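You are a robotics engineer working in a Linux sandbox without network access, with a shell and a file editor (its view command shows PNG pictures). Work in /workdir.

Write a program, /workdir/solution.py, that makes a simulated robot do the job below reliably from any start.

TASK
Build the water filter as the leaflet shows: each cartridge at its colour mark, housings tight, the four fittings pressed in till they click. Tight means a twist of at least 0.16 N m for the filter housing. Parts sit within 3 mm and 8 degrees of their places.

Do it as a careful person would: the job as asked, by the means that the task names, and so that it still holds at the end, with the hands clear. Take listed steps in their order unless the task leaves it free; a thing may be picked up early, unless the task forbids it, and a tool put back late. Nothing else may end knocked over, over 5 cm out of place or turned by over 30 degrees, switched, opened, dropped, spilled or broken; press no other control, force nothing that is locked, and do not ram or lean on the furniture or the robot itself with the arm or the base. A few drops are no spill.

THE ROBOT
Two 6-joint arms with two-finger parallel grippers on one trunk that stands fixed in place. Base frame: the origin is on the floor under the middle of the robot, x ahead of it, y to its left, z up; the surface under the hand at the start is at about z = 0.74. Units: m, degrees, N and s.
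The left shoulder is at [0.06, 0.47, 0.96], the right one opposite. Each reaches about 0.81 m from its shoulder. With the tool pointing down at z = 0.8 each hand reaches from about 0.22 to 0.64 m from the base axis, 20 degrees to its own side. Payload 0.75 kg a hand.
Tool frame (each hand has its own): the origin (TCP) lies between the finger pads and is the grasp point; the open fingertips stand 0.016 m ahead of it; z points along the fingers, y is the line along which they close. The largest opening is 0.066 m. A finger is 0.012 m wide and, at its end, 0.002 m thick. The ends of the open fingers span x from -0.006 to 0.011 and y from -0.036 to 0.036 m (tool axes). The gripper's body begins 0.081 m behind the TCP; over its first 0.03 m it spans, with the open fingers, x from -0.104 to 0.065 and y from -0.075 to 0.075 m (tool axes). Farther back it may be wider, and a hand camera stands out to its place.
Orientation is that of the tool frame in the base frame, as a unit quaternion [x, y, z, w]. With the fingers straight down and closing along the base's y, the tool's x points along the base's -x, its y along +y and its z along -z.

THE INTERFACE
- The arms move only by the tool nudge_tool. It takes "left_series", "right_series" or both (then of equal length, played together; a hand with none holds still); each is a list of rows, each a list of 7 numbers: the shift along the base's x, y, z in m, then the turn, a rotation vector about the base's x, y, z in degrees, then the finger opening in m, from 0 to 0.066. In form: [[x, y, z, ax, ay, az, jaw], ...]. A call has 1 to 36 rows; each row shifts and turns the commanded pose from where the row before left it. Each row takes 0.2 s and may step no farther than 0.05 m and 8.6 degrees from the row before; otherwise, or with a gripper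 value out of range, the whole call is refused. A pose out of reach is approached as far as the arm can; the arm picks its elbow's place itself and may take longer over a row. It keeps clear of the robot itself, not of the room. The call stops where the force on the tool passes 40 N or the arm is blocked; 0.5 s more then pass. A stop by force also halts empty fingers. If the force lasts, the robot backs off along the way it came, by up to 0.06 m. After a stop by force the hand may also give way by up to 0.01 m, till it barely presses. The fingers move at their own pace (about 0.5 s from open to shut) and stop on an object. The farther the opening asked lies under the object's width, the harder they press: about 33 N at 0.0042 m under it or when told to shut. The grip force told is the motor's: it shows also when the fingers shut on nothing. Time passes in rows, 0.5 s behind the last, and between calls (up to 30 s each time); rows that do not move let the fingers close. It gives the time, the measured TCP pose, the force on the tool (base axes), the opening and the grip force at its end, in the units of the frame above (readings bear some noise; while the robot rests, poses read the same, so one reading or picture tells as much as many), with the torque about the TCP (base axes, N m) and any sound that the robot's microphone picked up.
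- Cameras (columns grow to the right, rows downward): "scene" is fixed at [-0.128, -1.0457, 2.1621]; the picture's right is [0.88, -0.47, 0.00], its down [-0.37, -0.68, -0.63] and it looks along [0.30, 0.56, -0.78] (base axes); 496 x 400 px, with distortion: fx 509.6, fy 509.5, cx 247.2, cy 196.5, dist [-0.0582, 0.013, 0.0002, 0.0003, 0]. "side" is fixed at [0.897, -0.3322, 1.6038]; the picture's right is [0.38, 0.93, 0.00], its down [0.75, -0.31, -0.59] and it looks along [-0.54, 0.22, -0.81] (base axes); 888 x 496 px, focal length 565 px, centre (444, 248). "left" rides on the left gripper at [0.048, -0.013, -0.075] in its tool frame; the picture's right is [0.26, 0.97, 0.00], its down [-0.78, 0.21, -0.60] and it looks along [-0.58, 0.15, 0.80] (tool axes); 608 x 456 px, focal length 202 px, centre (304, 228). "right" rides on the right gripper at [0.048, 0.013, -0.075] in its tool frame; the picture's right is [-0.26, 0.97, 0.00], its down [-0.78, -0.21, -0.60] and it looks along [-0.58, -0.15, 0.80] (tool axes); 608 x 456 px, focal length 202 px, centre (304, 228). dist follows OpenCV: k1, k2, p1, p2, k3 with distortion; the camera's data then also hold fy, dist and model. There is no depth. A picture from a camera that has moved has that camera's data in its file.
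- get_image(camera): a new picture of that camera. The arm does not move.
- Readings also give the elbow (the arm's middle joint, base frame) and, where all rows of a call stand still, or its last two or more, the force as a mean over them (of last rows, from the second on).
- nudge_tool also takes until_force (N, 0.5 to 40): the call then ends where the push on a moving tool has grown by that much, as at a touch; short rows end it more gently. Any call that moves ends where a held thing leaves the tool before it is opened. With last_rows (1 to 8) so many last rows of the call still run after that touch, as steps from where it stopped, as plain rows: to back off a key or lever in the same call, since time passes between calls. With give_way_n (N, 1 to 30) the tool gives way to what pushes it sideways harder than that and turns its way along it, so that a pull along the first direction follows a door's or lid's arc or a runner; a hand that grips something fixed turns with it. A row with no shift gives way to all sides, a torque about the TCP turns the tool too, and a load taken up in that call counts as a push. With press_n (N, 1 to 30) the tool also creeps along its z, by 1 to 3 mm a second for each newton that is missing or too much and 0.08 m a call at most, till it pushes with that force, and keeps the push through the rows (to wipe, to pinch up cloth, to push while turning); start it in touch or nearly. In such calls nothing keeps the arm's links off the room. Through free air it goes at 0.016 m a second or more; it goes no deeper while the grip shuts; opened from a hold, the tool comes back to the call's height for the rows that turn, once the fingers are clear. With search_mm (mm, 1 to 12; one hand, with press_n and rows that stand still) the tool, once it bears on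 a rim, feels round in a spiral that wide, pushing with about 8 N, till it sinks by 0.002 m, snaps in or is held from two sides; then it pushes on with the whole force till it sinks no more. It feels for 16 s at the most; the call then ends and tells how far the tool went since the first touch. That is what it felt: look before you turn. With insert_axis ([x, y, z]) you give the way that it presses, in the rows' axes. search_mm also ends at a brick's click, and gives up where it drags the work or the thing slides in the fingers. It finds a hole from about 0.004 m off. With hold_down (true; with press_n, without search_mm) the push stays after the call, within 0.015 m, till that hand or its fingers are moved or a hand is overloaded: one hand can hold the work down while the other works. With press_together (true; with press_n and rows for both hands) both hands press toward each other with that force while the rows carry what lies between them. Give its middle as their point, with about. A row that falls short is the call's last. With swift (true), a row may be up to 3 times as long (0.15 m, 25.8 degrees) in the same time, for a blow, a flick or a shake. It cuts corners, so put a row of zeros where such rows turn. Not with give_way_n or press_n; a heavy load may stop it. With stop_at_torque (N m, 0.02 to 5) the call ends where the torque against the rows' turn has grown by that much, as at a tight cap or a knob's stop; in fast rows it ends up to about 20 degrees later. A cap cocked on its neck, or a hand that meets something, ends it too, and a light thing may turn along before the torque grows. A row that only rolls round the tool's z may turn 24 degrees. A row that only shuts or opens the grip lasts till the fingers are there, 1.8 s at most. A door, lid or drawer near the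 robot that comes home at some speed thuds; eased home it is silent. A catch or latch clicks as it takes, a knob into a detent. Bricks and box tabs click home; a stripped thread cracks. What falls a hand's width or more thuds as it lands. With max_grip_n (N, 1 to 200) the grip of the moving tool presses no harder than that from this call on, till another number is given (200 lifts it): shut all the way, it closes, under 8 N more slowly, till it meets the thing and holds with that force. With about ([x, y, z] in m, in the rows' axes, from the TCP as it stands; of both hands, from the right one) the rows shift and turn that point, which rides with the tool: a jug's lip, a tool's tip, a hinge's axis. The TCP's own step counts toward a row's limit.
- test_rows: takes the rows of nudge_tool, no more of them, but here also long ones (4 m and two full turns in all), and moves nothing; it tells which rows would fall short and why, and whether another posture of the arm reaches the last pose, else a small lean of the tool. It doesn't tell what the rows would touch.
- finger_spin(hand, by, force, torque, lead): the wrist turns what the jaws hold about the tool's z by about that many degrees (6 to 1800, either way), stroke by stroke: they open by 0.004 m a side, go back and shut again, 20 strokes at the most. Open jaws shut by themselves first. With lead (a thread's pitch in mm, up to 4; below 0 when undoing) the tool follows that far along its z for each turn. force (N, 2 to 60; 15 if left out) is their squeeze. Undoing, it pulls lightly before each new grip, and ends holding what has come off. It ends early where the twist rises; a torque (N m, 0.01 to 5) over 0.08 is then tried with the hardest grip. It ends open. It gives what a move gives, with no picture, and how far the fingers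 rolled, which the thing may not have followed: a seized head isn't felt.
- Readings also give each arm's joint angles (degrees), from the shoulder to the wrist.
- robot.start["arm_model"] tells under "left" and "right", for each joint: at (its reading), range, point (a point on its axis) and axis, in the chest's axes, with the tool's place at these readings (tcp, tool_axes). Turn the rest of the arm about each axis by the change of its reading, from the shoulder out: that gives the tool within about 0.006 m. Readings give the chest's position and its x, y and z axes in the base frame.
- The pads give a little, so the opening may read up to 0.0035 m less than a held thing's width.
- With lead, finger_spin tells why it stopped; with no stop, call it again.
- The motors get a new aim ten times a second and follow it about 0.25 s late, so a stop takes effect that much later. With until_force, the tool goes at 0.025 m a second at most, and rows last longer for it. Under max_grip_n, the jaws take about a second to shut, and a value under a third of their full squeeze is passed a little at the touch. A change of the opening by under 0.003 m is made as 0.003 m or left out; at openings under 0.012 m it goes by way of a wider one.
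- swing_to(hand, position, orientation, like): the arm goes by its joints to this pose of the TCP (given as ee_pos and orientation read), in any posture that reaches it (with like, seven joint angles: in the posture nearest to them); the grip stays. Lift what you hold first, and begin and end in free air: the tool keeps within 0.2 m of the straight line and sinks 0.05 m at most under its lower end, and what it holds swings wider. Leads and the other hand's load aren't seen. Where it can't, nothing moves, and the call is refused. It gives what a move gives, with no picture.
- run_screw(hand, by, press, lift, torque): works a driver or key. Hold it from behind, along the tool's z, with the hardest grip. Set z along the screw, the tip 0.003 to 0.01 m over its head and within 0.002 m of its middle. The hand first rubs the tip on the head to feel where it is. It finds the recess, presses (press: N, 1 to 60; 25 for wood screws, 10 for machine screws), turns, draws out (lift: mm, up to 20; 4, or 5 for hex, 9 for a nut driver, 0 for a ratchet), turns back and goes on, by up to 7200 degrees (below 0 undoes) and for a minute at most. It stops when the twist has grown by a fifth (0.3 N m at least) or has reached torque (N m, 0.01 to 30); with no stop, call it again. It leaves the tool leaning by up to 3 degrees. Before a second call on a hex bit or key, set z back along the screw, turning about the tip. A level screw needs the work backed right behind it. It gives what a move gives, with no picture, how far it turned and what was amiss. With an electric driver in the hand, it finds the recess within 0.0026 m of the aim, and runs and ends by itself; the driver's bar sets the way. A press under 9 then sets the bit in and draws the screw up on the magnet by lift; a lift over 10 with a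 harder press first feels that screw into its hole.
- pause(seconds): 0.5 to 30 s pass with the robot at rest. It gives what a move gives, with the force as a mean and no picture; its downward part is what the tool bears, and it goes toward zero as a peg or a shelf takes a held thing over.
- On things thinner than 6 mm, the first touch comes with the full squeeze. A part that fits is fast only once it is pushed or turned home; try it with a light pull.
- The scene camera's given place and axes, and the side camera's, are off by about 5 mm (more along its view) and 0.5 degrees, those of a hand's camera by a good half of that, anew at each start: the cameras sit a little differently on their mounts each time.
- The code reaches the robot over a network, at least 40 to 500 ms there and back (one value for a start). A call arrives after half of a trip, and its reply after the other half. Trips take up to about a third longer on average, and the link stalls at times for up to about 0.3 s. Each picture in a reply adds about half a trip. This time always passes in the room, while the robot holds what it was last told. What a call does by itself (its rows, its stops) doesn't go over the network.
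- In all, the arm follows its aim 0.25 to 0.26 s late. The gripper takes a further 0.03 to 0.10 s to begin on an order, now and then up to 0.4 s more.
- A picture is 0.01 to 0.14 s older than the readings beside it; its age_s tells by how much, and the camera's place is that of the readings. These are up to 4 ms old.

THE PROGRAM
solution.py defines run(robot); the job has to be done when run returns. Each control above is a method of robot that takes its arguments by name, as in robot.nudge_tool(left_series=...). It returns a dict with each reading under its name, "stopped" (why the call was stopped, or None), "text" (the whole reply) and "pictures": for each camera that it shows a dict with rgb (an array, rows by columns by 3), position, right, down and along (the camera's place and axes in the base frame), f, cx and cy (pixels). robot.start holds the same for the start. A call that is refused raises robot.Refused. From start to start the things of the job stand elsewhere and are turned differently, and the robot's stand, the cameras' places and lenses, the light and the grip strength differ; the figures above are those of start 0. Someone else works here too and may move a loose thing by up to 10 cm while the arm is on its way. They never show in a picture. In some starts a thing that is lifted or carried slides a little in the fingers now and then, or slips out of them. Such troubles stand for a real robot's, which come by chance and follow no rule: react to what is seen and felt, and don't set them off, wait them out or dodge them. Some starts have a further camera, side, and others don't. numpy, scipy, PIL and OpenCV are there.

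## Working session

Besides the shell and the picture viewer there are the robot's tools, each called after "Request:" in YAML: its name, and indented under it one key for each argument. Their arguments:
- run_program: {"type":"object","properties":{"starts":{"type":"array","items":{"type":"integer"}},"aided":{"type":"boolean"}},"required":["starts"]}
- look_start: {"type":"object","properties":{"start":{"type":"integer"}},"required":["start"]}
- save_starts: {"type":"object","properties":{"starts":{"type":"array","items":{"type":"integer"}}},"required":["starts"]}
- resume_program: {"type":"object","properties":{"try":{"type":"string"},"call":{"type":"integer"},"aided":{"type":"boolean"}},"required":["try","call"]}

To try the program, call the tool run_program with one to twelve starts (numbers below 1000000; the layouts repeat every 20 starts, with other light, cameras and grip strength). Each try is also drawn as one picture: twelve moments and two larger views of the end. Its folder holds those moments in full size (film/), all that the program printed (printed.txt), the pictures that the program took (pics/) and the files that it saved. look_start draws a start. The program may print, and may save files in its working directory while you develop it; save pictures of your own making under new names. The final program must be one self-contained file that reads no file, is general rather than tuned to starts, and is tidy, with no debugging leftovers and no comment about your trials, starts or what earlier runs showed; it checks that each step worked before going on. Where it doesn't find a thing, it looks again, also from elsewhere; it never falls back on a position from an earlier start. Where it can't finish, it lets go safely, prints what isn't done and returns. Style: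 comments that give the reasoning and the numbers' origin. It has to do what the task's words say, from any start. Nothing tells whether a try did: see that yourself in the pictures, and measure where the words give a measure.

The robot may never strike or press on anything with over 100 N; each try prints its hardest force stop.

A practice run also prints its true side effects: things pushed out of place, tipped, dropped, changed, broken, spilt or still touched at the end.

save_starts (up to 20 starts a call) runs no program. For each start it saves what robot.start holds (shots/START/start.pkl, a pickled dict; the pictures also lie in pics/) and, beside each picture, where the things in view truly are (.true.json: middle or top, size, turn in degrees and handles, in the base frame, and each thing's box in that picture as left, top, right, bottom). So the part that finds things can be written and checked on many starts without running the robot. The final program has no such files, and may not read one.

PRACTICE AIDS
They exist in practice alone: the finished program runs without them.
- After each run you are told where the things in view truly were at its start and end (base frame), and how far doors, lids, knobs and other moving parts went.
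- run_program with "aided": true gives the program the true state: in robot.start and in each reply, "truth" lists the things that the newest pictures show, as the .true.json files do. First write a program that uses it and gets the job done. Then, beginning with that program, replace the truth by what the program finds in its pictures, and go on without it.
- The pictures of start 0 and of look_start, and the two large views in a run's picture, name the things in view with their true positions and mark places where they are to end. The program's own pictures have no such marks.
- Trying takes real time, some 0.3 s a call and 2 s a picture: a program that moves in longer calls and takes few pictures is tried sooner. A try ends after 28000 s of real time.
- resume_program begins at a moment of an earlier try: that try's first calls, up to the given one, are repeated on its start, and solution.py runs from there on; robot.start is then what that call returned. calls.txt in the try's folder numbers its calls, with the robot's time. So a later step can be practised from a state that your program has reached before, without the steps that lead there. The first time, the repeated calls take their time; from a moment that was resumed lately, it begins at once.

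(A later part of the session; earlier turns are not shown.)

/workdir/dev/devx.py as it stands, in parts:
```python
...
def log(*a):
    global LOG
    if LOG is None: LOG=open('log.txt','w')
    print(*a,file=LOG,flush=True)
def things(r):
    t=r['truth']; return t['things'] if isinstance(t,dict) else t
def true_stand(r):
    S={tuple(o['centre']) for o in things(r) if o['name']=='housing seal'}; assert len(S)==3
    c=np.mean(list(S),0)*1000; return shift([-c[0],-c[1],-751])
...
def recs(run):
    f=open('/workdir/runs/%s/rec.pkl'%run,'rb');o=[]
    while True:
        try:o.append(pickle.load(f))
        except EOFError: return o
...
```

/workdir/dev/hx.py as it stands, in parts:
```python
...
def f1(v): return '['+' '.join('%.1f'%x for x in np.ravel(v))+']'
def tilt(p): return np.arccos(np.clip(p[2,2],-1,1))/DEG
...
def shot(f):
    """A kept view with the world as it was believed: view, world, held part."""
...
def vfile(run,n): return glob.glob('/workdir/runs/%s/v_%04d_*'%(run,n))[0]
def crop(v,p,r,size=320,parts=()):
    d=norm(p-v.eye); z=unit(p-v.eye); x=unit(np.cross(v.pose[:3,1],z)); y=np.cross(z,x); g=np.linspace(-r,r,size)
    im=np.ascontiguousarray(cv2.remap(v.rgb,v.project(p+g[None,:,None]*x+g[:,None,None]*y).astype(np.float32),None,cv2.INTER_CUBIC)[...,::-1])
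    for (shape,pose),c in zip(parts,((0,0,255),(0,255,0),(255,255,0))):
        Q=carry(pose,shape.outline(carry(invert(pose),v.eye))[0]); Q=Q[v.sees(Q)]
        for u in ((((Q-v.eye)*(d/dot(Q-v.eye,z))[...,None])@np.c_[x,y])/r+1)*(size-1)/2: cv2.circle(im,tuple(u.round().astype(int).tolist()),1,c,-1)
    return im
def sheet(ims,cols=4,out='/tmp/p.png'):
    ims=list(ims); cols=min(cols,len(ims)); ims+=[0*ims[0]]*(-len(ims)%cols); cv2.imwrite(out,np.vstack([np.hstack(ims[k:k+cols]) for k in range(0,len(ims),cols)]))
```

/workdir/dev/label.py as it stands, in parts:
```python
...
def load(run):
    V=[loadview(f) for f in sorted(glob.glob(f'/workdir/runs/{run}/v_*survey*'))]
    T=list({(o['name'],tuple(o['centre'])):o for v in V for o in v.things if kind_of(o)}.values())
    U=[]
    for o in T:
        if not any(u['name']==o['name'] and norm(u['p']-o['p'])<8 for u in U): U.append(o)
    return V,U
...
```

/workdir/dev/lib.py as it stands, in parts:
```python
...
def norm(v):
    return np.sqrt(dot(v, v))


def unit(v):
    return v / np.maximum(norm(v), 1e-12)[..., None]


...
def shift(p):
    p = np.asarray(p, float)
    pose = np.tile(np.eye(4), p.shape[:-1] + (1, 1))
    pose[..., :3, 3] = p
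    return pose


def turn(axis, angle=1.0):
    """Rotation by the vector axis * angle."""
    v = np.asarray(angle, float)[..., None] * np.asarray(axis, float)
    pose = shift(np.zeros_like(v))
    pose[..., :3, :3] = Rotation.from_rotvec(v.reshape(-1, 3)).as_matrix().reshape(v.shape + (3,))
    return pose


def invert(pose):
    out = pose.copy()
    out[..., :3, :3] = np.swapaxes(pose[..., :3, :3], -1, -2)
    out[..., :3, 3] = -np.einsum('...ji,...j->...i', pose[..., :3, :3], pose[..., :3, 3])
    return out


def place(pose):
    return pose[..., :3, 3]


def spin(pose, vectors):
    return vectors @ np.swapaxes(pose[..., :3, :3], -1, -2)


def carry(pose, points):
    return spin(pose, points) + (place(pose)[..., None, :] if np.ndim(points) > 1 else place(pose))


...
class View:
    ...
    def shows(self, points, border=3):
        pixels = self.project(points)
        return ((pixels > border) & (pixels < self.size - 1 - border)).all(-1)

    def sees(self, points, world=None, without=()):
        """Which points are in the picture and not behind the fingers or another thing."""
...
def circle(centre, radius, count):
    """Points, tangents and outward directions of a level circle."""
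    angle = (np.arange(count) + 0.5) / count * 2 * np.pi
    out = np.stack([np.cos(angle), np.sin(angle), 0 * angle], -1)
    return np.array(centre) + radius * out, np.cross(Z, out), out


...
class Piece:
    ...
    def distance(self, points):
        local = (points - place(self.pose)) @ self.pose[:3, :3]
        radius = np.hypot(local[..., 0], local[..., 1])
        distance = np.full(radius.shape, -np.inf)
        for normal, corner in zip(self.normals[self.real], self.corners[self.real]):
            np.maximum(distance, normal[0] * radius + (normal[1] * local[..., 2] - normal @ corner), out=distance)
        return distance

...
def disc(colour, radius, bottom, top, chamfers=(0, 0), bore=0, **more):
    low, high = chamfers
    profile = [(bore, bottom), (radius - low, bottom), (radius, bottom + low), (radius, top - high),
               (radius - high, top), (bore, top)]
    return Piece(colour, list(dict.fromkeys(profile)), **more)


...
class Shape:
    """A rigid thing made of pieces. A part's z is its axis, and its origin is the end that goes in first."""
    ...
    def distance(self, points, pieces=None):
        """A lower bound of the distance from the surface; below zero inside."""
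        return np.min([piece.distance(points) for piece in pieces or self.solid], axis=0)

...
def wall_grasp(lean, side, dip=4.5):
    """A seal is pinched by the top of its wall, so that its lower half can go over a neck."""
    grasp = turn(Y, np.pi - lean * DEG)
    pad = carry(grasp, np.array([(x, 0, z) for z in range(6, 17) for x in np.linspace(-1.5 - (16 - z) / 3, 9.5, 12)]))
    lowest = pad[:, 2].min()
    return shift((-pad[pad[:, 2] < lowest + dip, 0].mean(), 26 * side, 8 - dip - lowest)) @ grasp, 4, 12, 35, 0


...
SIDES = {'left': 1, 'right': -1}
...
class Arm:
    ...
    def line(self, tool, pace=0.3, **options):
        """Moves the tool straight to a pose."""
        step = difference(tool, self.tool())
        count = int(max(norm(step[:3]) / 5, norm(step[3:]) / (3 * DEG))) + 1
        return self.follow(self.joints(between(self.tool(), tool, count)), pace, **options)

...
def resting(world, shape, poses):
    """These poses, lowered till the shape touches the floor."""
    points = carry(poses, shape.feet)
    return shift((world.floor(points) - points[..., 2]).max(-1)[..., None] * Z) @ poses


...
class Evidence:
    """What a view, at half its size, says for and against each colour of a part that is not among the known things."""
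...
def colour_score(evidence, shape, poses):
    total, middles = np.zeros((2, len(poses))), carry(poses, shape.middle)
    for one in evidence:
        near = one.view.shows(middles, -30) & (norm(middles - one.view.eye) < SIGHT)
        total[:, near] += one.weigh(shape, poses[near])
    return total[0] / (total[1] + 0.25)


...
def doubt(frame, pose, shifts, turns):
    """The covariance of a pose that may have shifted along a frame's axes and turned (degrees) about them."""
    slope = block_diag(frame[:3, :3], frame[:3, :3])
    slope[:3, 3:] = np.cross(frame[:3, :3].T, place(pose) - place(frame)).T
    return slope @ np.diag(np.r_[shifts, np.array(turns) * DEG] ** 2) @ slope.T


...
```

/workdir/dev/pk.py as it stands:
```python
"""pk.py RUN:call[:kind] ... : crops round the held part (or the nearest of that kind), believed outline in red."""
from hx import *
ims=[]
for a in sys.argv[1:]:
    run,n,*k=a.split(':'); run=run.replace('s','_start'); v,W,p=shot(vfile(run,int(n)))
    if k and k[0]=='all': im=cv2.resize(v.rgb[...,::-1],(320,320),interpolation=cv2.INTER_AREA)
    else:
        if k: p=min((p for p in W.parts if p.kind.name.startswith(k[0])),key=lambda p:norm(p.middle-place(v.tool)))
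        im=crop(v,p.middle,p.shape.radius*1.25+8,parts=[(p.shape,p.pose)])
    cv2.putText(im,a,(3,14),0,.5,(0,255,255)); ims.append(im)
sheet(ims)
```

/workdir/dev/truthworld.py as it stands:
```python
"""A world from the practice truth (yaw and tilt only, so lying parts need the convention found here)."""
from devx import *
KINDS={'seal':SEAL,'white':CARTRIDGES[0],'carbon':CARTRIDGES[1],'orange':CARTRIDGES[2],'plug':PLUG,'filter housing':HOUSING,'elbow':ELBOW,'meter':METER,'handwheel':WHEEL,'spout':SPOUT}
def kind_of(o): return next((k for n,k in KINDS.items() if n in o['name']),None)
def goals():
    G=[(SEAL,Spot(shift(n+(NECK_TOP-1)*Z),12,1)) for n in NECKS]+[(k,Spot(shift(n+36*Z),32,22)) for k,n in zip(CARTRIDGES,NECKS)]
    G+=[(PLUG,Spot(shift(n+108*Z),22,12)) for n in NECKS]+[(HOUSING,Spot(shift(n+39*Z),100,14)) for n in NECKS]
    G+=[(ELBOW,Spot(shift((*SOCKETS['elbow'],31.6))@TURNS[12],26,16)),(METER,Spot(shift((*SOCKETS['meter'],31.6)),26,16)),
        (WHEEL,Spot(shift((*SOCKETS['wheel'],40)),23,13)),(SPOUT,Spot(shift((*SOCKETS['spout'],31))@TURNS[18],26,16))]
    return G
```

View /tmp/p.png

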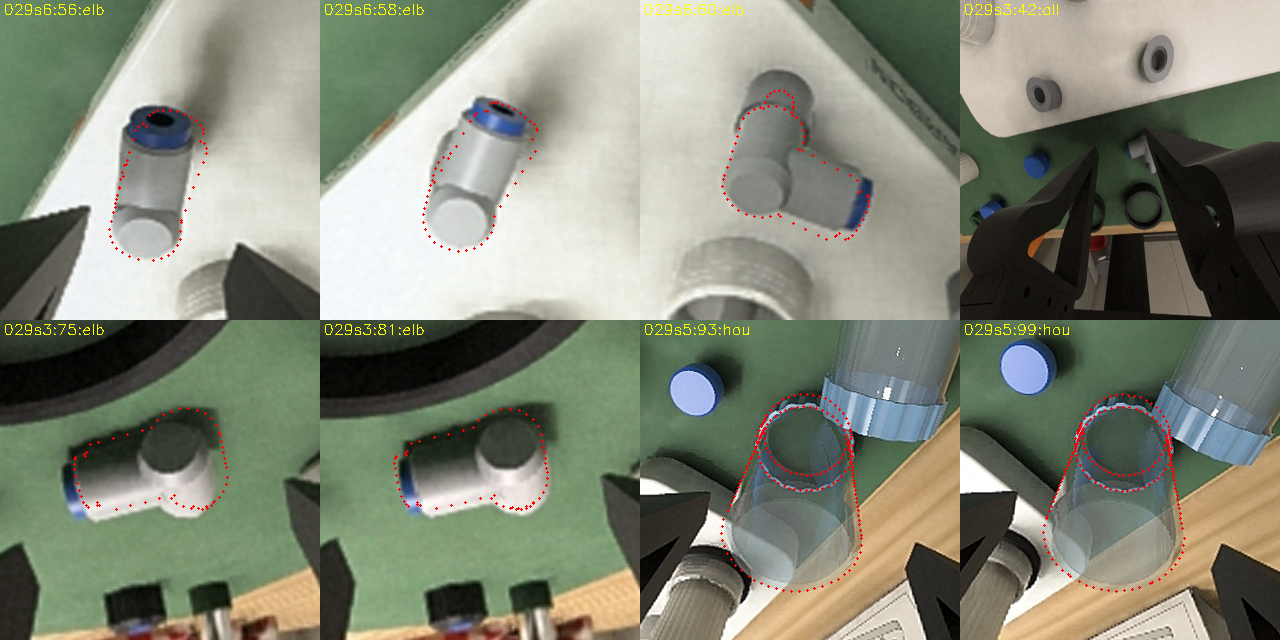

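```bash
cd /workdir; grep -n -A22 "^def hook" bak/src_c6/h_skills.py; python3 dev/pk.py 029s12:72 029s12:77:sea 029s12:80:sea 029s12:82:sea 029s9:52 029s9:59:sea 029s9:62:sea 029s11:50 029s11:57:sea 029s1:55 029s1:63:sea 029s1:117:sea 2>&1 | tail -1; ls runs/029_start12/v_00[78]*
```

```text
100:def hook(arm, spot, lean=8, reach=3, pull=1.5):
101-    """Puts a seal over its neck like a tyre: the far side first, drawn against the neck, then the pinched side."""
102-    def at(out, height, tilt):
103-        far = -unit(spin(spot.pose, carry(invert(arm.held), PAD + 14 * Z)) * [1, 1, 0])
104-        return shift(out * far) @ about(place(spot.pose) + height * Z - 26 * far, np.cross(Z, far), tilt * DEG) @ aim(arm, spot, height)
105-
106-    arm.line(at(reach, 11, lean))
107-    inspect(arm)
108-    arm.settle(at(reach, 11, lean), 0.6)
109-    for out, height, tilt in ((reach, 2.5, lean), (-pull, 2, lean), (-pull / 2, -2.5, 0)):
110-        push(arm, at(out, height, tilt), 0)
111-    inspect(arm)
112-
113-
114-def best_stroke(world, arms, housing):
115-    """The arm, grasp row, first tool pose and angle of the longest easy clockwise turn."""
116-    options, kind = [], housing.kind
117-    for arm in arms:
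118-        costs, q = grasp_costs(world, arm, housing, Spot(housing.pose, 5)), arm.joints(housing.pose @ kind.grasps)
119-        for row, first in np.argwhere(np.isfinite(costs)):
120-            for count in range(2, 15):
121-                steps = first - np.arange(count + 1)
122-                if np.isfinite(costs[row, steps]).all() and np.abs(np.diff(q[row, steps], axis=0)).max() < 35 * DEG:
IndexError: list index out of range
runs/029_start12/v_0072_sea1.pkl
runs/029_start12/v_0078_sea1.pkl
runs/029_start12/v_0080_sea1.pkl
runs/029_start12/v_0082_sea1.pkl
runs/029_start12/v_0086_sea1.pkl
```

View /tmp/p.png

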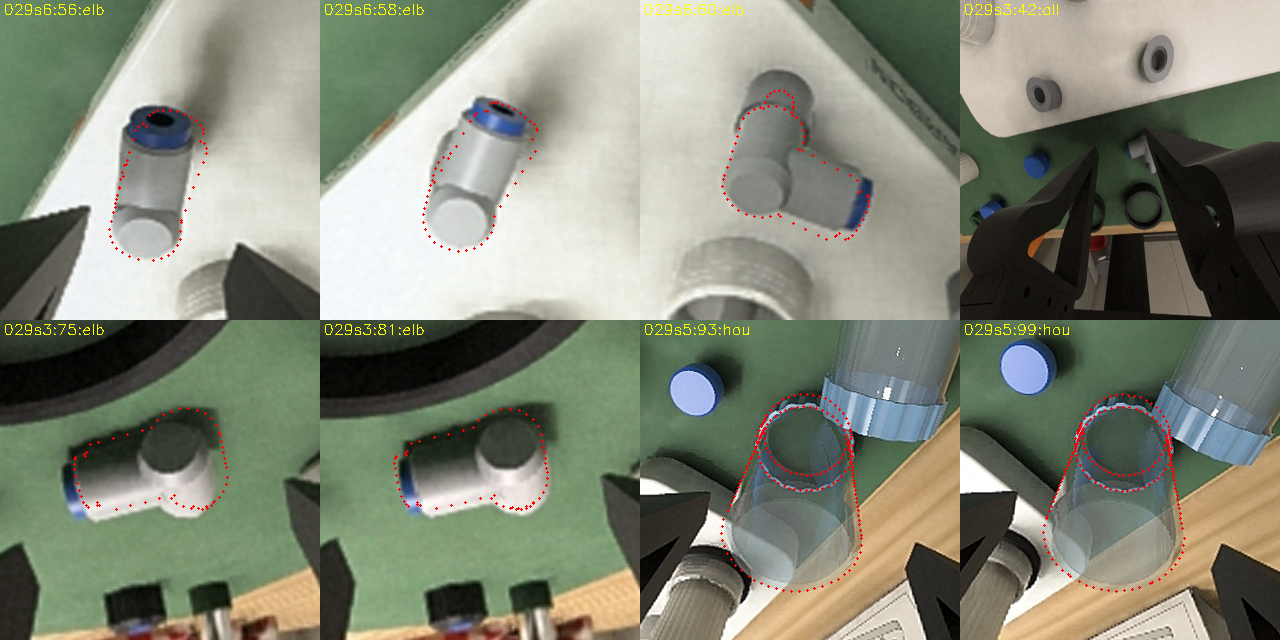

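```bash
cd /workdir; sed -i "s/^def vfile.*/def vfile(run,n): return min(glob.glob('\/workdir\/runs\/%s\/v_*'%run),key=lambda f:abs(int(f.split('\/v_')[1][:4])-n-.1))/" dev/hx.py; python3 dev/pk.py 029s12:72 029s12:78:sea 029s12:80:sea 029s12:82:sea 029s9:52 029s9:60:sea 029s9:62:sea 029s11:50 029s11:58:sea 029s1:55 029s1:63:sea 029s1:117:sea 2>&1 | tail -1
```

```text
(no output)
```

View /tmp/p.png

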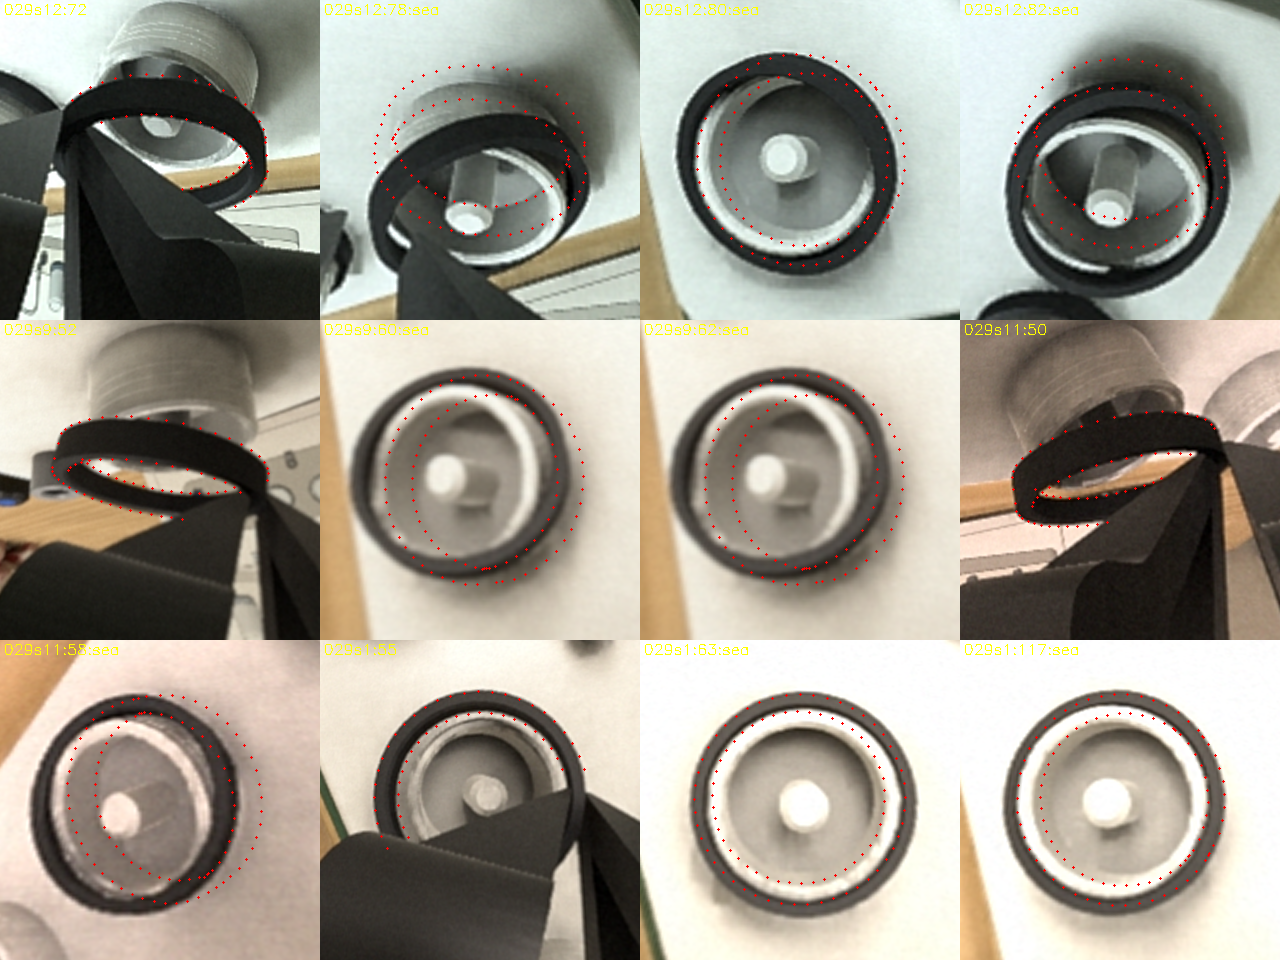

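```bash
cd /workdir; cat > dev/sealin.py <<'E'
from hx import *
rows=[]
for run in sorted(glob.glob('/workdir/runs/029_start*'))+sorted(glob.glob('/workdir/runs/028_start*')):
    last=None
    for f in sorted(glob.glob(run+'/v_*_sea*')):
        tag,pose,tool,rgb,T,fingers,parts,held,*_=pickle.load(open(f,'rb'))
        if held is None: last=None; continue
        B=parts[held][1]; m=carry(B,4*Z)
        c=[o for o in T if 'seal' in o['name']]
        if not c: continue
        o=min(c,key=lambda o:norm(o['p']-m)); p=o['p']+[.45,-.45,0]
        if norm(p-m)>9: continue
        it=invert(tool)
        print(f.split('/')[-2][4:],f.split('/v_')[1][:4],'first' if last is None else '     ','lean %2.0f'%(180-tilt(tool)),'true centre in tool',f1(carry(it,p)),'belief',f1(carry(it,m)),'tilt',o['tilt'],o['size'] if last is None else '')
        last=1
E
python3 dev/sealin.py | head -70
```

```text
start0 0046 first lean 30 true centre in tool [0.2 25.3 17.1] belief [-1.4 25.5 17.0] tilt 2 [0.056, 0.056, 0.008]
start0 0048       lean 29 true centre in tool [0.3 25.9 15.3] belief [0.1 26.6 15.2] tilt 2 
start0 0050       lean 32 true centre in tool [-0.2 26.0 15.3] belief [0.9 26.0 15.8] tilt 14 
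start1 0051 first lean 30 true centre in tool [1.2 -25.7 16.0] belief [0.2 -25.9 16.0] tilt 1 [0.056, 0.056, 0.008]
start1 0053       lean 26 true centre in tool [2.1 -26.4 16.6] belief [-0.3 -25.5 15.5] tilt 4 
start1 0055       lean 28 true centre in tool [2.4 -26.1 15.4] belief [0.8 -24.7 16.1] tilt 17 
start1 0073 first lean 43 true centre in tool [11.4 -26.5 17.6] belief [10.7 -25.1 15.5] tilt 19 [0.056, 0.056, 0.008]
start1 0075       lean 40 true centre in tool [11.3 -27.4 18.1] belief [8.8 -27.8 18.0] tilt 2 
start1 0078       lean 43 true centre in tool [12.1 -27.5 17.6] belief [10.5 -25.7 18.5] tilt 13 
start1 0090 first lean 15 true centre in tool [4.4 25.6 16.2] belief [6.8 26.9 17.0] tilt 4 [0.056, 0.056, 0.008]
start1 0092       lean 14 true centre in tool [5.1 25.5 15.9] belief [3.4 27.0 16.0] tilt 3 
start1 0094       lean 21 true centre in tool [5.1 25.4 15.7] belief [2.8 26.7 15.7] tilt 16 
start1 0105 first lean 30 true centre in tool [6.2 -25.4 16.7] belief [8.6 -26.4 16.4] tilt 4 [0.056, 0.056, 0.008]
start1 0107       lean 30 true centre in tool [6.4 -25.4 15.7] belief [8.6 -25.1 16.2] tilt 4 
start1 0109       lean 34 true centre in tool [6.9 -25.9 16.1] belief [5.8 -25.7 18.7] tilt 17 
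start11 0046 first lean 46 true centre in tool [8.5 -25.8 15.5] belief [10.2 -26.5 16.4] tilt 6 [0.056, 0.056, 0.008]
start11 0048       lean 51 true centre in tool [7.8 -26.5 14.1] belief [7.8 -26.3 16.2] tilt 5 
start11 0050       lean 50 true centre in tool [7.5 -26.0 13.3] belief [6.7 -27.1 16.2] tilt 15 
start11 0107 first lean 49 true centre in tool [7.1 -26.1 13.8] belief [7.3 -26.5 15.3] tilt 19 [0.056, 0.056, 0.008]
start11 0109       lean 45 true centre in tool [7.1 -25.9 14.3] belief [5.9 -26.6 15.4] tilt 1 
start11 0111       lean 48 true centre in tool [6.6 -25.9 14.0] belief [5.9 -26.5 15.6] tilt 14 
start11 0133 first lean 68 true centre in tool [-1.4 -25.2 15.0] belief [-1.0 -25.6 16.3] tilt 34 [0.056, 0.056, 0.008]
start11 0136       lean 38 true centre in tool [-0.7 -26.0 14.4] belief [-1.1 -26.7 13.5] tilt 2 
start11 0144 first lean 46 true centre in tool [8.1 -25.6 15.0] belief [9.9 -26.1 16.0] tilt 2 [0.056, 0.056, 0.008]
start11 0147       lean 45 true centre in tool [8.0 -26.1 15.9] belief [6.5 -26.1 17.3] tilt 1 
start12 0048 first lean 32 true centre in tool [6.8 25.3 17.6] belief [10.3 27.0 16.5] tilt 1 [0.056, 0.056, 0.008]
start12 0050       lean 31 true centre in tool [6.4 25.3 17.5] belief [9.8 26.3 16.5] tilt 1 
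start12 0052       lean 30 true centre in tool [5.8 25.5 17.3] belief [5.5 26.2 20.5] tilt 16 
start12 0067 first lean 30 true centre in tool [5.6 25.6 14.6] belief [6.0 26.7 16.2] tilt 4 [0.056, 0.056, 0.008]
start12 0069       lean 30 true centre in tool [3.2 24.8 14.0] belief [1.2 26.1 15.4] tilt 2 
start12 0072       lean 35 true centre in tool [4.1 25.2 13.8] belief [3.5 26.6 15.5] tilt 15 
start12 0090 first lean 35 true centre in tool [3.7 25.3 12.1] belief [5.0 25.7 16.1] tilt 20 [0.056, 0.056, 0.008]
start12 0092       lean 29 true centre in tool [3.6 25.2 11.7] belief [3.1 26.8 14.8] tilt 2 
start12 0094       lean 32 true centre in tool [3.9 24.5 11.7] belief [3.0 26.6 14.4] tilt 16 
start12 0112 first lean 40 true centre in tool [-4.4 -25.1 15.3] belief [-1.8 -25.0 15.8] tilt 24 [0.056, 0.056, 0.008]
start12 0114       lean 37 true centre in tool [-5.2 -25.5 15.5] belief [-7.1 -25.4 13.6] tilt 12 
start12 0116       lean 43 true centre in tool [-5.5 -25.5 15.7] belief [-6.4 -25.0 13.8] tilt 17 
start14 0047 first lean 31 true centre in tool [6.2 -26.3 16.5] belief [7.2 -25.6 16.9] tilt 3 [0.056, 0.056, 0.008]
start14 0049       lean 31 true centre in tool [5.6 -26.0 15.5] belief [4.7 -25.7 17.0] tilt 1 
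start14 0052       lean 35 true centre in tool [5.7 -26.2 15.8] belief [5.5 -25.9 16.8] tilt 15 
start14 0064 first lean 16 true centre in tool [3.2 -25.8 14.8] belief [7.2 -25.6 16.0] tilt 6 [0.056, 0.056, 0.008]
start14 0066       lean 19 true centre in tool [3.8 -25.7 14.4] belief [2.9 -25.1 14.8] tilt 2 
start14 0068       lean 25 true centre in tool [4.1 -25.5 15.2] belief [3.1 -25.8 15.8] tilt 16 
start14 0082 first lean 31 true centre in tool [5.0 -25.7 16.3] belief [9.3 -26.2 17.1] tilt 6 [0.056, 0.056, 0.008]
start14 0084       lean 30 true centre in tool [4.8 -26.1 13.9] belief [8.5 -26.3 16.5] tilt 5 
start14 0086       lean 35 true centre in tool [4.8 -26.1 14.5] belief [8.9 -26.1 16.4] tilt 10 
start2 0046 first lean 31 true centre in tool [7.1 -25.6 17.4] belief [9.7 -27.3 16.1] tilt 6 [0.056, 0.056, 0.008]
start2 0048       lean 36 true centre in tool [10.9 -25.3 21.8] belief [5.8 -25.0 18.0] tilt 6 
start2 0050       lean 38 true centre in tool [9.8 -25.4 22.1] belief [5.9 -25.1 18.1] tilt 20 
start2 0064 first lean 30 true centre in tool [1.2 -25.7 16.4] belief [1.3 -25.7 16.8] tilt 1 [0.056, 0.056, 0.008]
start2 0066       lean 29 true centre in tool [0.5 -25.8 15.7] belief [0.7 -25.6 14.9] tilt 3 
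start2 0069       lean 32 true centre in tool [0.2 -26.0 15.6] belief [0.6 -25.1 15.7] tilt 16 
start2 0081 first lean 31 true centre in tool [6.3 26.1 15.4] belief [7.7 26.3 15.8] tilt 6 [0.056, 0.056, 0.008]
start2 0083       lean 34 true centre in tool [5.3 25.5 15.1] belief [4.2 25.5 16.9] tilt 2 
start2 0086       lean 36 true centre in tool [5.5 25.6 15.6] belief [6.0 26.1 16.9] tilt 16 
start5 0047 first lean 16 true centre in tool [4.1 -25.5 16.9] belief [7.7 -26.4 16.3] tilt 1 [0.056, 0.056, 0.008]
start5 0049       lean 14 true centre in tool [3.8 -25.3 16.1] belief [3.3 -25.2 17.2] tilt 2 
start5 0051       lean 20 true centre in tool [4.1 -26.0 16.5] belief [3.4 -25.7 17.3] tilt 15 
start9 0047 first lean 46 true centre in tool [8.1 -26.1 15.1] belief [9.0 -26.9 14.8] tilt 4 [0.056, 0.056, 0.008]
start9 0049       lean 47 true centre in tool [6.8 -25.9 14.3] belief [7.4 -25.4 12.4] tilt 2 
start9 0052       lean 49 true centre in tool [7.1 -25.5 13.9] belief [6.5 -25.8 16.1] tilt 14 
start9 0090 first lean 43 true centre in tool [5.0 -25.4 11.0] belief [9.1 -25.5 14.2] tilt 21 [0.056, 0.056, 0.008]
start9 0092       lean 44 true centre in tool [4.4 -25.5 11.1] belief [8.6 -25.8 14.5] tilt 4 
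start9 0095       lean 50 true centre in tool [4.2 -25.3 11.3] belief [5.5 -26.1 18.1] tilt 18 
start9 0117 first lean 57 true centre in tool [3.8 24.9 12.2] belief [7.5 26.0 15.8] tilt 25 [0.056, 0.056, 0.008]
start9 0119       lean 45 true centre in tool [4.6 24.7 12.0] belief [7.8 26.3 15.8] tilt 6 
start9 0122       lean 49 true centre in tool [3.6 24.7 11.8] belief [5.4 25.7 18.5] tilt 18 
start0 0046 first lean 30 true centre in tool [0.4 25.1 16.5] belief [-1.5 25.7 16.4] tilt 2 [0.056, 0.056, 0.008]
start0 0048       lean 29 true centre in tool [0.6 25.9 14.8] belief [0.6 26.7 14.5] tilt 3 
start0 0050       lean 30 true centre in tool [0.8 26.6 14.2] belief [1.1 25.6 15.2] tilt 9 Exception ignored on flushing sys.stdout:
BrokenPipeError: [Errno 32] Broken pipe
```

```bash
cd /workdir; cat > dev/sealdim.py <<'E'
from hx import *
from truthworld import kind_of
rows={}
V=[]
for run in sorted(glob.glob('/workdir/runs/029_start*')):
    for f in sorted(glob.glob(run+'/v_*_sea*')):
        v,W,held=shot(f)
        for o in v.things:
            if 'seal' in o['name'] and o['tilt']==0 and norm(o['p']-v.eye)<150 and v.shows(o['p'],30) and (held is None or norm(held.middle-o['p'])>30):
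                p=min((p for p in W.parts if p.kind is SEAL),key=lambda p:norm(p.middle-o['p']))
                P=o['p']+[.45,-.45,0]
                if abs(P[2]-14)<1.5: P=min(SEALS,key=lambda s:norm(s-P))+14*Z
                else: continue
                out=[]
                for ro,ri,h in ((28,24,8),(27.6,24,8),(27.6,23.7,8),(27.6,24,7.5),(27.3,24,7.5),(27.8,24,7.5),(28,24,7.2)):
                    p.shape=SH.setdefault((ro,ri,h),None) if 0 else rows.setdefault((ro,ri,h),[Shape([disc('black',ro,4-h/2,4+h/2,bore=ri)])])[0]
                    g=shift(P-4*Z); s,pose,_=fit(W,[v],p,g,doubt(g,g,(3,3,3),(3,3,.1)),(2.5,1.2,1.2))
                    e=carry(pose,4*Z)-P; rows[ro,ri,h].append([s,e@unit(P-v.eye),*e,tilt(pose)])
for k,r in rows.items():
    r=np.array(r[1:]); r=r[r[:,0]>.35]; print(k,len(r),r.mean(0),r.std(0))
E
python3 dev/sealdim.py
```

```text
(28, 24, 8) 18 [ 0.55  0.28  0.68 -0.44  0.44  1.75] [0.09 0.55 0.37 0.71 0.47 0.95]
(27.6, 24, 8) 18 [ 0.57 -1.31  0.27 -0.3   1.63  1.13] [0.09 0.49 0.42 0.45 0.37 0.93]
(27.6, 23.7, 8) 17 [ 0.56 -1.48  0.19 -0.25  1.72  1.61] [0.08 0.48 0.47 0.51 0.42 0.56]
(27.6, 24, 7.5) 18 [ 0.58 -1.65  0.16 -0.3   1.9   0.82] [0.08 0.46 0.51 0.51 0.36 0.88]
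(27.3, 24, 7.5) 18 [ 0.57 -2.8  -0.12 -0.18  2.75  0.73] [0.07 0.49 0.88 0.98 0.48 0.88]
(27.8, 24, 7.5) 18 [ 0.58 -0.87  0.35 -0.38  1.33  1.05] [0.09 0.47 0.31 0.4  0.37 0.87]
(28, 24, 7.2) 18 [ 0.58 -0.29  0.49 -0.44  0.91  1.09] [0.09 0.46 0.22 0.53 0.42 0.85]
```

```bash
cd /workdir; cat > dev/t.py <<'E'
from hx import *
for lean in range(-60,61,15): print(lean, f1(carry(invert(wall_grasp(lean,1)[0]),4*Z)), f1(spin(invert(wall_grasp(lean,1)[0]),Z)*10))
E
python3 dev/t.py; grep -h "route seal\|hold" runs/029_start{0,1,2,5,9,11,12,14}/log.txt | grep -B1 "w[23]\." | grep -v "^--" | cut -c1-80 | head -60
```

```text
-60 [-2.8 -26.0 12.7] [8.7 0.0 -5.0]
-45 [-2.2 -26.0 14.6] [7.1 0.0 -7.1]
-30 [-0.3 -26.0 16.1] [5.0 0.0 -8.7]
-15 [2.0 -26.0 16.4] [2.6 0.0 -9.7]
0 [3.7 -26.0 15.5] [-0.0 0.0 -10.0]
15 [5.4 -26.0 16.6] [-2.6 0.0 -9.7]
30 [7.5 -26.0 16.6] [-5.0 0.0 -8.7]
45 [9.1 -26.0 15.7] [-7.1 0.0 -7.1]
60 [9.8 -26.0 14.4] [-8.7 0.0 -5.0]
#40 t101  route seal 3.4 right row 5  
#44 t140   hold w3.2 lean 30 T-B[0.1 1.0 1.6] t3/0
#44 t125  route seal 3.4 left row 4  
#49 t144   hold w3.5 lean 30 T-B[-0.3 1.2 -0.1] t1/0
#51 t146  route seal 1.1 left row 10  
#53 t152   hold w3.5 lean 26 T-B[0.5 -1.5 0.3] t4/4
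#67 t184  route seal 6.5 left row 14  
#71 t194   hold w2.2 lean 43 T-B[0.3 -1.5 0.7] t12/20
#83 t219  route seal 3.4 left row 11  
#88 t229   hold w3.5 lean 16 T-B[1.1 -2.5 1.8] t4/1
#99 t250  route seal 3.6 left row 12  
#103 t259   hold w3.2 lean 31 T-B[0.5 -2.2 0.9] t4/0
#40 t84  route seal 3.4 left row 12  
#44 t123   hold w2.4 lean 31 T-B[0.8 -2.6 -0.4] t6/1
#46 t125   hold w2.4 lean 31 T-B[0.5 1.2 -0.2] t6/5
#57 t145  route seal 3.4 left row 4  
#62 t156   hold w3.3 lean 30 T-B[0.3 -0.1 0.8] t2/0
#74 t178  route seal 3.5 right row 13  
#79 t191   hold w2.9 lean 31 T-B[0.7 1.4 1.8] t5/1
#40 t88  route seal 3.4 left row 10  
#45 t128   hold w2.9 lean 16 T-B[2.9 -2.5 -0.3] t1/1
#47 t130   hold w2.9 lean 16 T-B[-0.4 0.8 0.3] t1/2
#40 t88  route seal 3.9 left row 14  
#45 t128   hold w3.2 lean 46 T-B[1.0 -0.4 0.4] t3/2
#40 t86  route seal 4.0 right row 14  
#44 t125   hold w3.0 lean 46 T-B[0.7 0.2 2.7] t5/1
#101 t280  route seal 4.1 right row 14  
#105 t287   hold w3.5 lean 50 T-B[-1.2 -1.1 1.0] t19/21
#126 t332  route seal 5.3 left row 2  
#131 t347   hold w2.9 lean 68 T-B[-1.2 0.9 1.0] t34/35
#138 t370  route seal 3.7 left row 14  
#142 t380   hold w3.0 lean 46 T-B[0.5 0.3 1.3] t2/1
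#40 t86  route seal 3.4 right row 13  
#46 t128   hold w2.7 lean 32 T-B[0.9 3.6 0.8] t1/1
#57 t149  route seal 3.4 left row 13  
#65 t168   hold w3.4 lean 31 T-B[-0.9 0.0 1.7] t4/1
#84 t208  route seal 3.8 left row 13  
#88 t215   hold w3.7 lean 35 T-B[-0.4 1.7 4.1] t20/20
#105 t252  route seal 7.5 left row 4  
#110 t261   hold w2.7 lean 40 T-B[-0.5 1.2 3.5] t17/20
#112 t263   hold w2.0 lean 40 T-B[2.7 1.4 -0.9] t24/20
#40 t85  route seal 3.4 left row 12  
#45 t125   hold w2.7 lean 31 T-B[0.0 -1.0 0.6] t2/1
#58 t148  route seal 3.4 left row 10  
#62 t155   hold w3.0 lean 16 T-B[1.8 -2.1 2.8] t6/1
#64 t157   hold w3.0 lean 16 T-B[-0.1 -0.1 0.2] t6/5
#73 t175  route seal 3.5 right row 12  
#80 t191   hold w3.0 lean 31 T-B[2.0 2.4 2.7] t6/1
```

```bash
cd /workdir; cat > dev/conftest.py <<'E'
from hx import *
from truthworld import kind_of
rng=np.random.default_rng(1); out=[]
runs=sorted(glob.glob('/workdir/runs/029_start*')+glob.glob('/workdir/runs/028_start*'))[int(sys.argv[1])::2]
for run in runs:
    calls=[int(l.split()[0][1:]) for l in open(run+'/log.txt') if ' confirm ' in l or ' check ' in l]
    for n in calls:
        try: v,W,held=shot(vfile(run.split('/')[-1],n))
        except Exception as e: continue
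        if held: continue
        for p in sorted(W.parts,key=lambda p:norm(p.middle-carry(v.tool,30*Z)))[:2]:
            c=[o for o in v.things if kind_of(o) is p.kind]
            if not c or norm(p.middle-v.eye)>220 or v.sees(carry(p.pose,p.shape.skin)).mean()<.4: continue
            o=min(c,key=lambda o:norm(o['p']-p.middle))
            if norm(o['p']-p.middle)>3.5: continue
            home=p.pose
            def score(pose):
                p.pose=pose
                spread=doubt(shift(p.middle),pose,(1.3,1.3,.5),(1,1,3))
                share,q,_=fit(W,[v],p,pose,spread,(5,2.5,1.2))
                return share,colour_score([Evidence(v,W,p)],p.shape,q[None])[0]
            out.append((p.kind.name,1,*score(home),run.split('/')[-1],n,0))
            k=0
            for _ in range(30):
                d=rng.uniform(12,60); g=shift(d*spin(turn(Z,rng.uniform(0,7)),X))@home
                if not p.fitted: g=resting(W,p.shape,g)
                pts=carry(g,p.shape.skin)
                if (p.fitted or abs(g[2,3]-home[2,3])<2) and W.distance(pts,without=[p],ground=9).min()>0 and v.sees(pts).mean()>.4:
                    out.append((p.kind.name,0,*score(g),run.split('/')[-1],n,d)); k+=1
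                    if k==2: break
            p.pose=home
pickle.dump(out,open('/tmp/conf%s.pkl'%sys.argv[1],'wb'))
E
(python3 dev/conftest.py 0 & python3 dev/conftest.py 1; wait); python3 - <<'E'
import pickle,numpy as np,cv2
o=pickle.load(open('/tmp/conf0.pkl','rb'))+pickle.load(open('/tmp/conf1.pkl','rb'))
names=sorted({r[0] for r in o}); ims=[]
for n in names:
    im=np.full((300,300,3),255,np.uint8)
    for t in (0.2,.4,.6): cv2.line(im,(int(t*300/.9),0),(int(t*300/.9),300),(210,210,210))
    for t in (-.5,0,.5): cv2.line(im,(0,int(150-t*150)),(300,int(150-t*150)),(210,210,210))
    for r in o:
        if r[0]==n: cv2.circle(im,(int(r[2]*300/.9),int(150-r[3]*150)),3,(0,150,0) if r[1] else (0,0,255) if r[6]>20 else (0,160,255),-1)
    cv2.putText(im,n,(3,14),0,.5,(0,0,0)); cv2.rectangle(im,(0,0),(299,299),(0,0,0)); ims.append(im)
ims+=[0*ims[0]]*(-len(ims)%4); cv2.imwrite('/tmp/p.png',np.vstack([np.hstack(ims[k:k+4]) for k in range(0,len(ims),4)])); print(len(o))
E
```

```text
788
```

View /tmp/p.png

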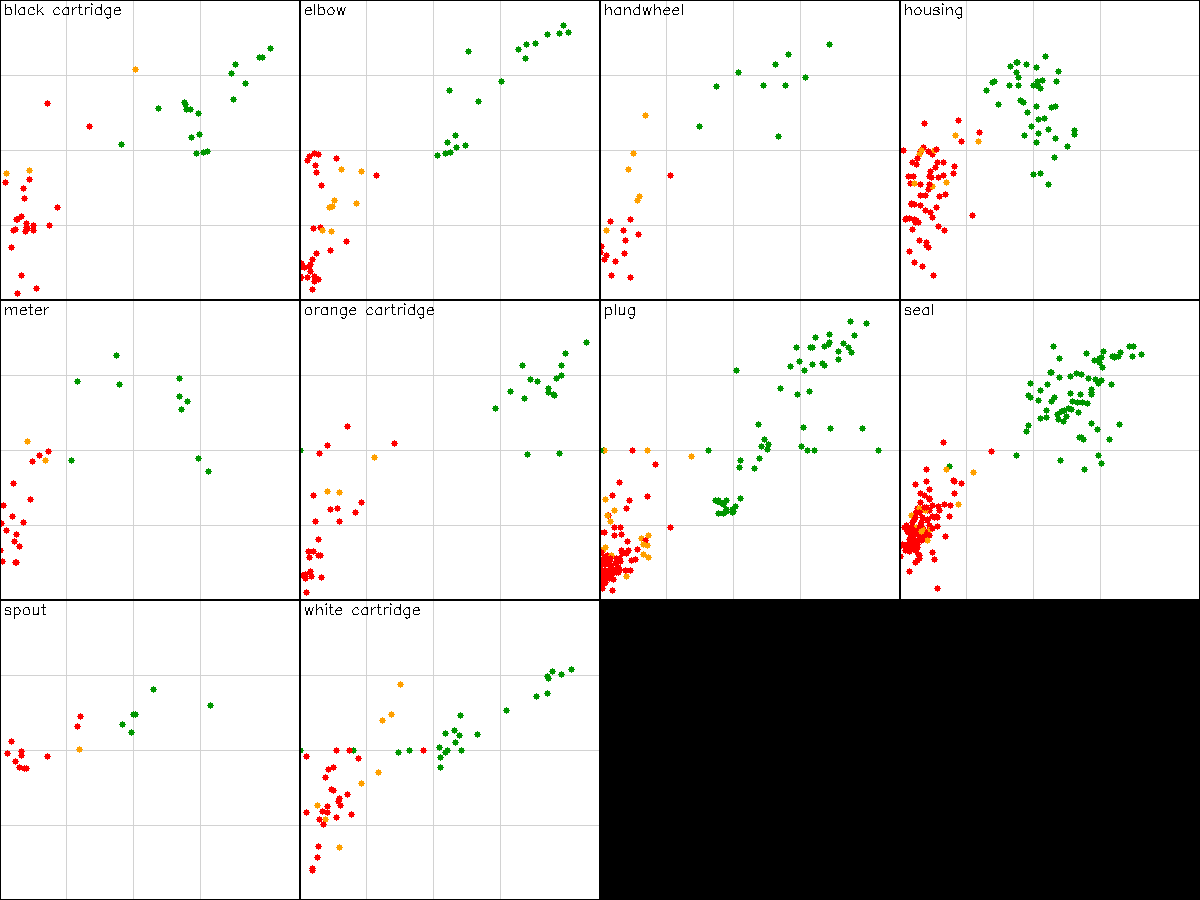

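```bash
cd /workdir; cat > dev/t.py <<'E'
from hx import *
ims=[]
for run,n in (('029_start15',98),('029_start15',141),('029_start3',121),('029_start3',127),('029_start3',137),('029_start3',142)):
    v,W,h=shot(vfile(run,n)); p=next(p for p in W.parts if p.kind is SPOUT)
    ims.append(crop(v,carry(p.pose,35*Z),32,420,[(p.shape,p.pose)]))
sheet(ims,3)
for r in (211,213): g=SPOUT.grasps[r,0]; print(r,place(g),g[:3,2],g[:3,0],SPOUT.cost[r],SPOUT.jaw[r])
E
python3 dev/t.py
```

```text
211 [-4.6  -7.96 53.45] [ 0.35  0.61 -0.71] [0.35 0.61 0.71] 0.5502374355227992 24
213 [-0.   -9.19 53.45] [ 0.    0.71 -0.71] [0.   0.71 0.71] 0.5502374355227992 24
```

View /tmp/p.png

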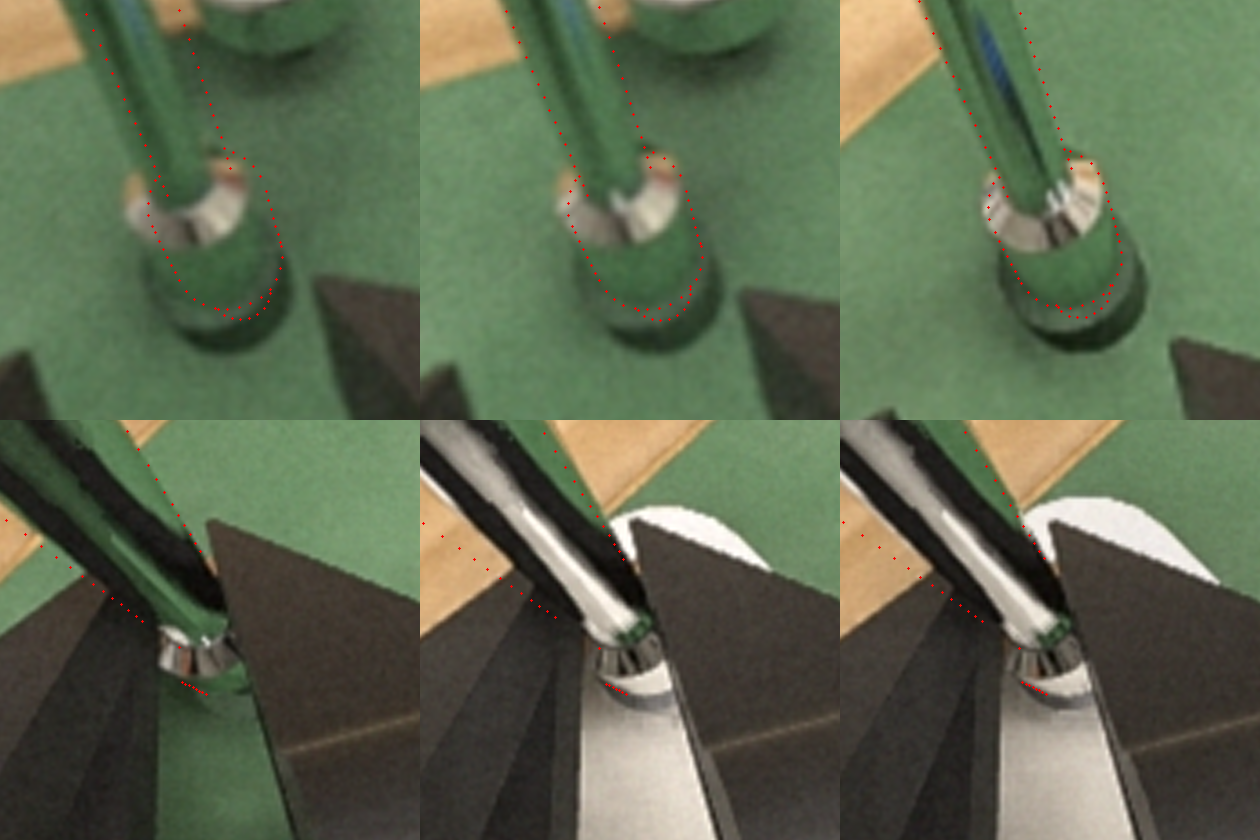

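```bash
cd /workdir; cat > dev/jumps.py <<'E'
"""jumps.py RUN : things that moved between two replies although no fingertip was at them."""
from devx import *
for run in sorted(glob.glob('runs/%s_start*'%sys.argv[1]),key=lambda r:int(r.split('start')[1])):
    R=recs(run.split('/')[1]); ts=true_stand(R[0][2]); prev=None
    for name,kw,r,n in R:
        if 'truth' not in r: continue
        T=[(o['name'],carry(ts,np.array(o['centre'])*1000),o['tilt']) for o in things(r)]
        tips=[carry(ts,np.array(r[h+'_ee_pos'])*1000) for h in SIDES]; w=[r[h+'_grip_width'] for h in SIDES]; g=[r[h+'_finger_force'] for h in SIDES]
        if prev is None: prev={}; known=[list(t)+[n] for t in T]; continue
        for nm,p,t in T:
            k=min((k for k in known if k[0]==nm),key=lambda k:norm(k[1]-p),default=None)
            if k is None: known.append([nm,p,t,n]); continue
            d=norm(k[1]-p); held=any(norm(tip-p)<95 and f>5 for tip,f in zip(tips,g))
            if d>float(sys.argv[2] if len(sys.argv)>2 else 5) and not held and not k[-1]=='h': print(run[5:],'#%d'%n,name,nm,k[1].round(),'->',p.round(),'tilt',k[2],t,'last seen',k[3],'tip %.0f'%min(norm(tip-p) for tip in tips))
            k[1:]=[p,t,n]+(['h'] if held else [])
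E
python3 dev/jumps.py 029 | cut -c1-200
```

```text
Traceback (most recent call last):
  File "/workdir/dev/jumps.py", line 8, in <module>
    tips=[carry(ts,np.array(r[h+'_ee_pos'])*1000) for h in SIDES]; w=[r[h+'_grip_width'] for h in SIDES]; g=[r[h+'_finger_force'] for h in SIDES]
                            ~^^^^^^^^^^^^^
KeyError: 'left_ee_pos'
```

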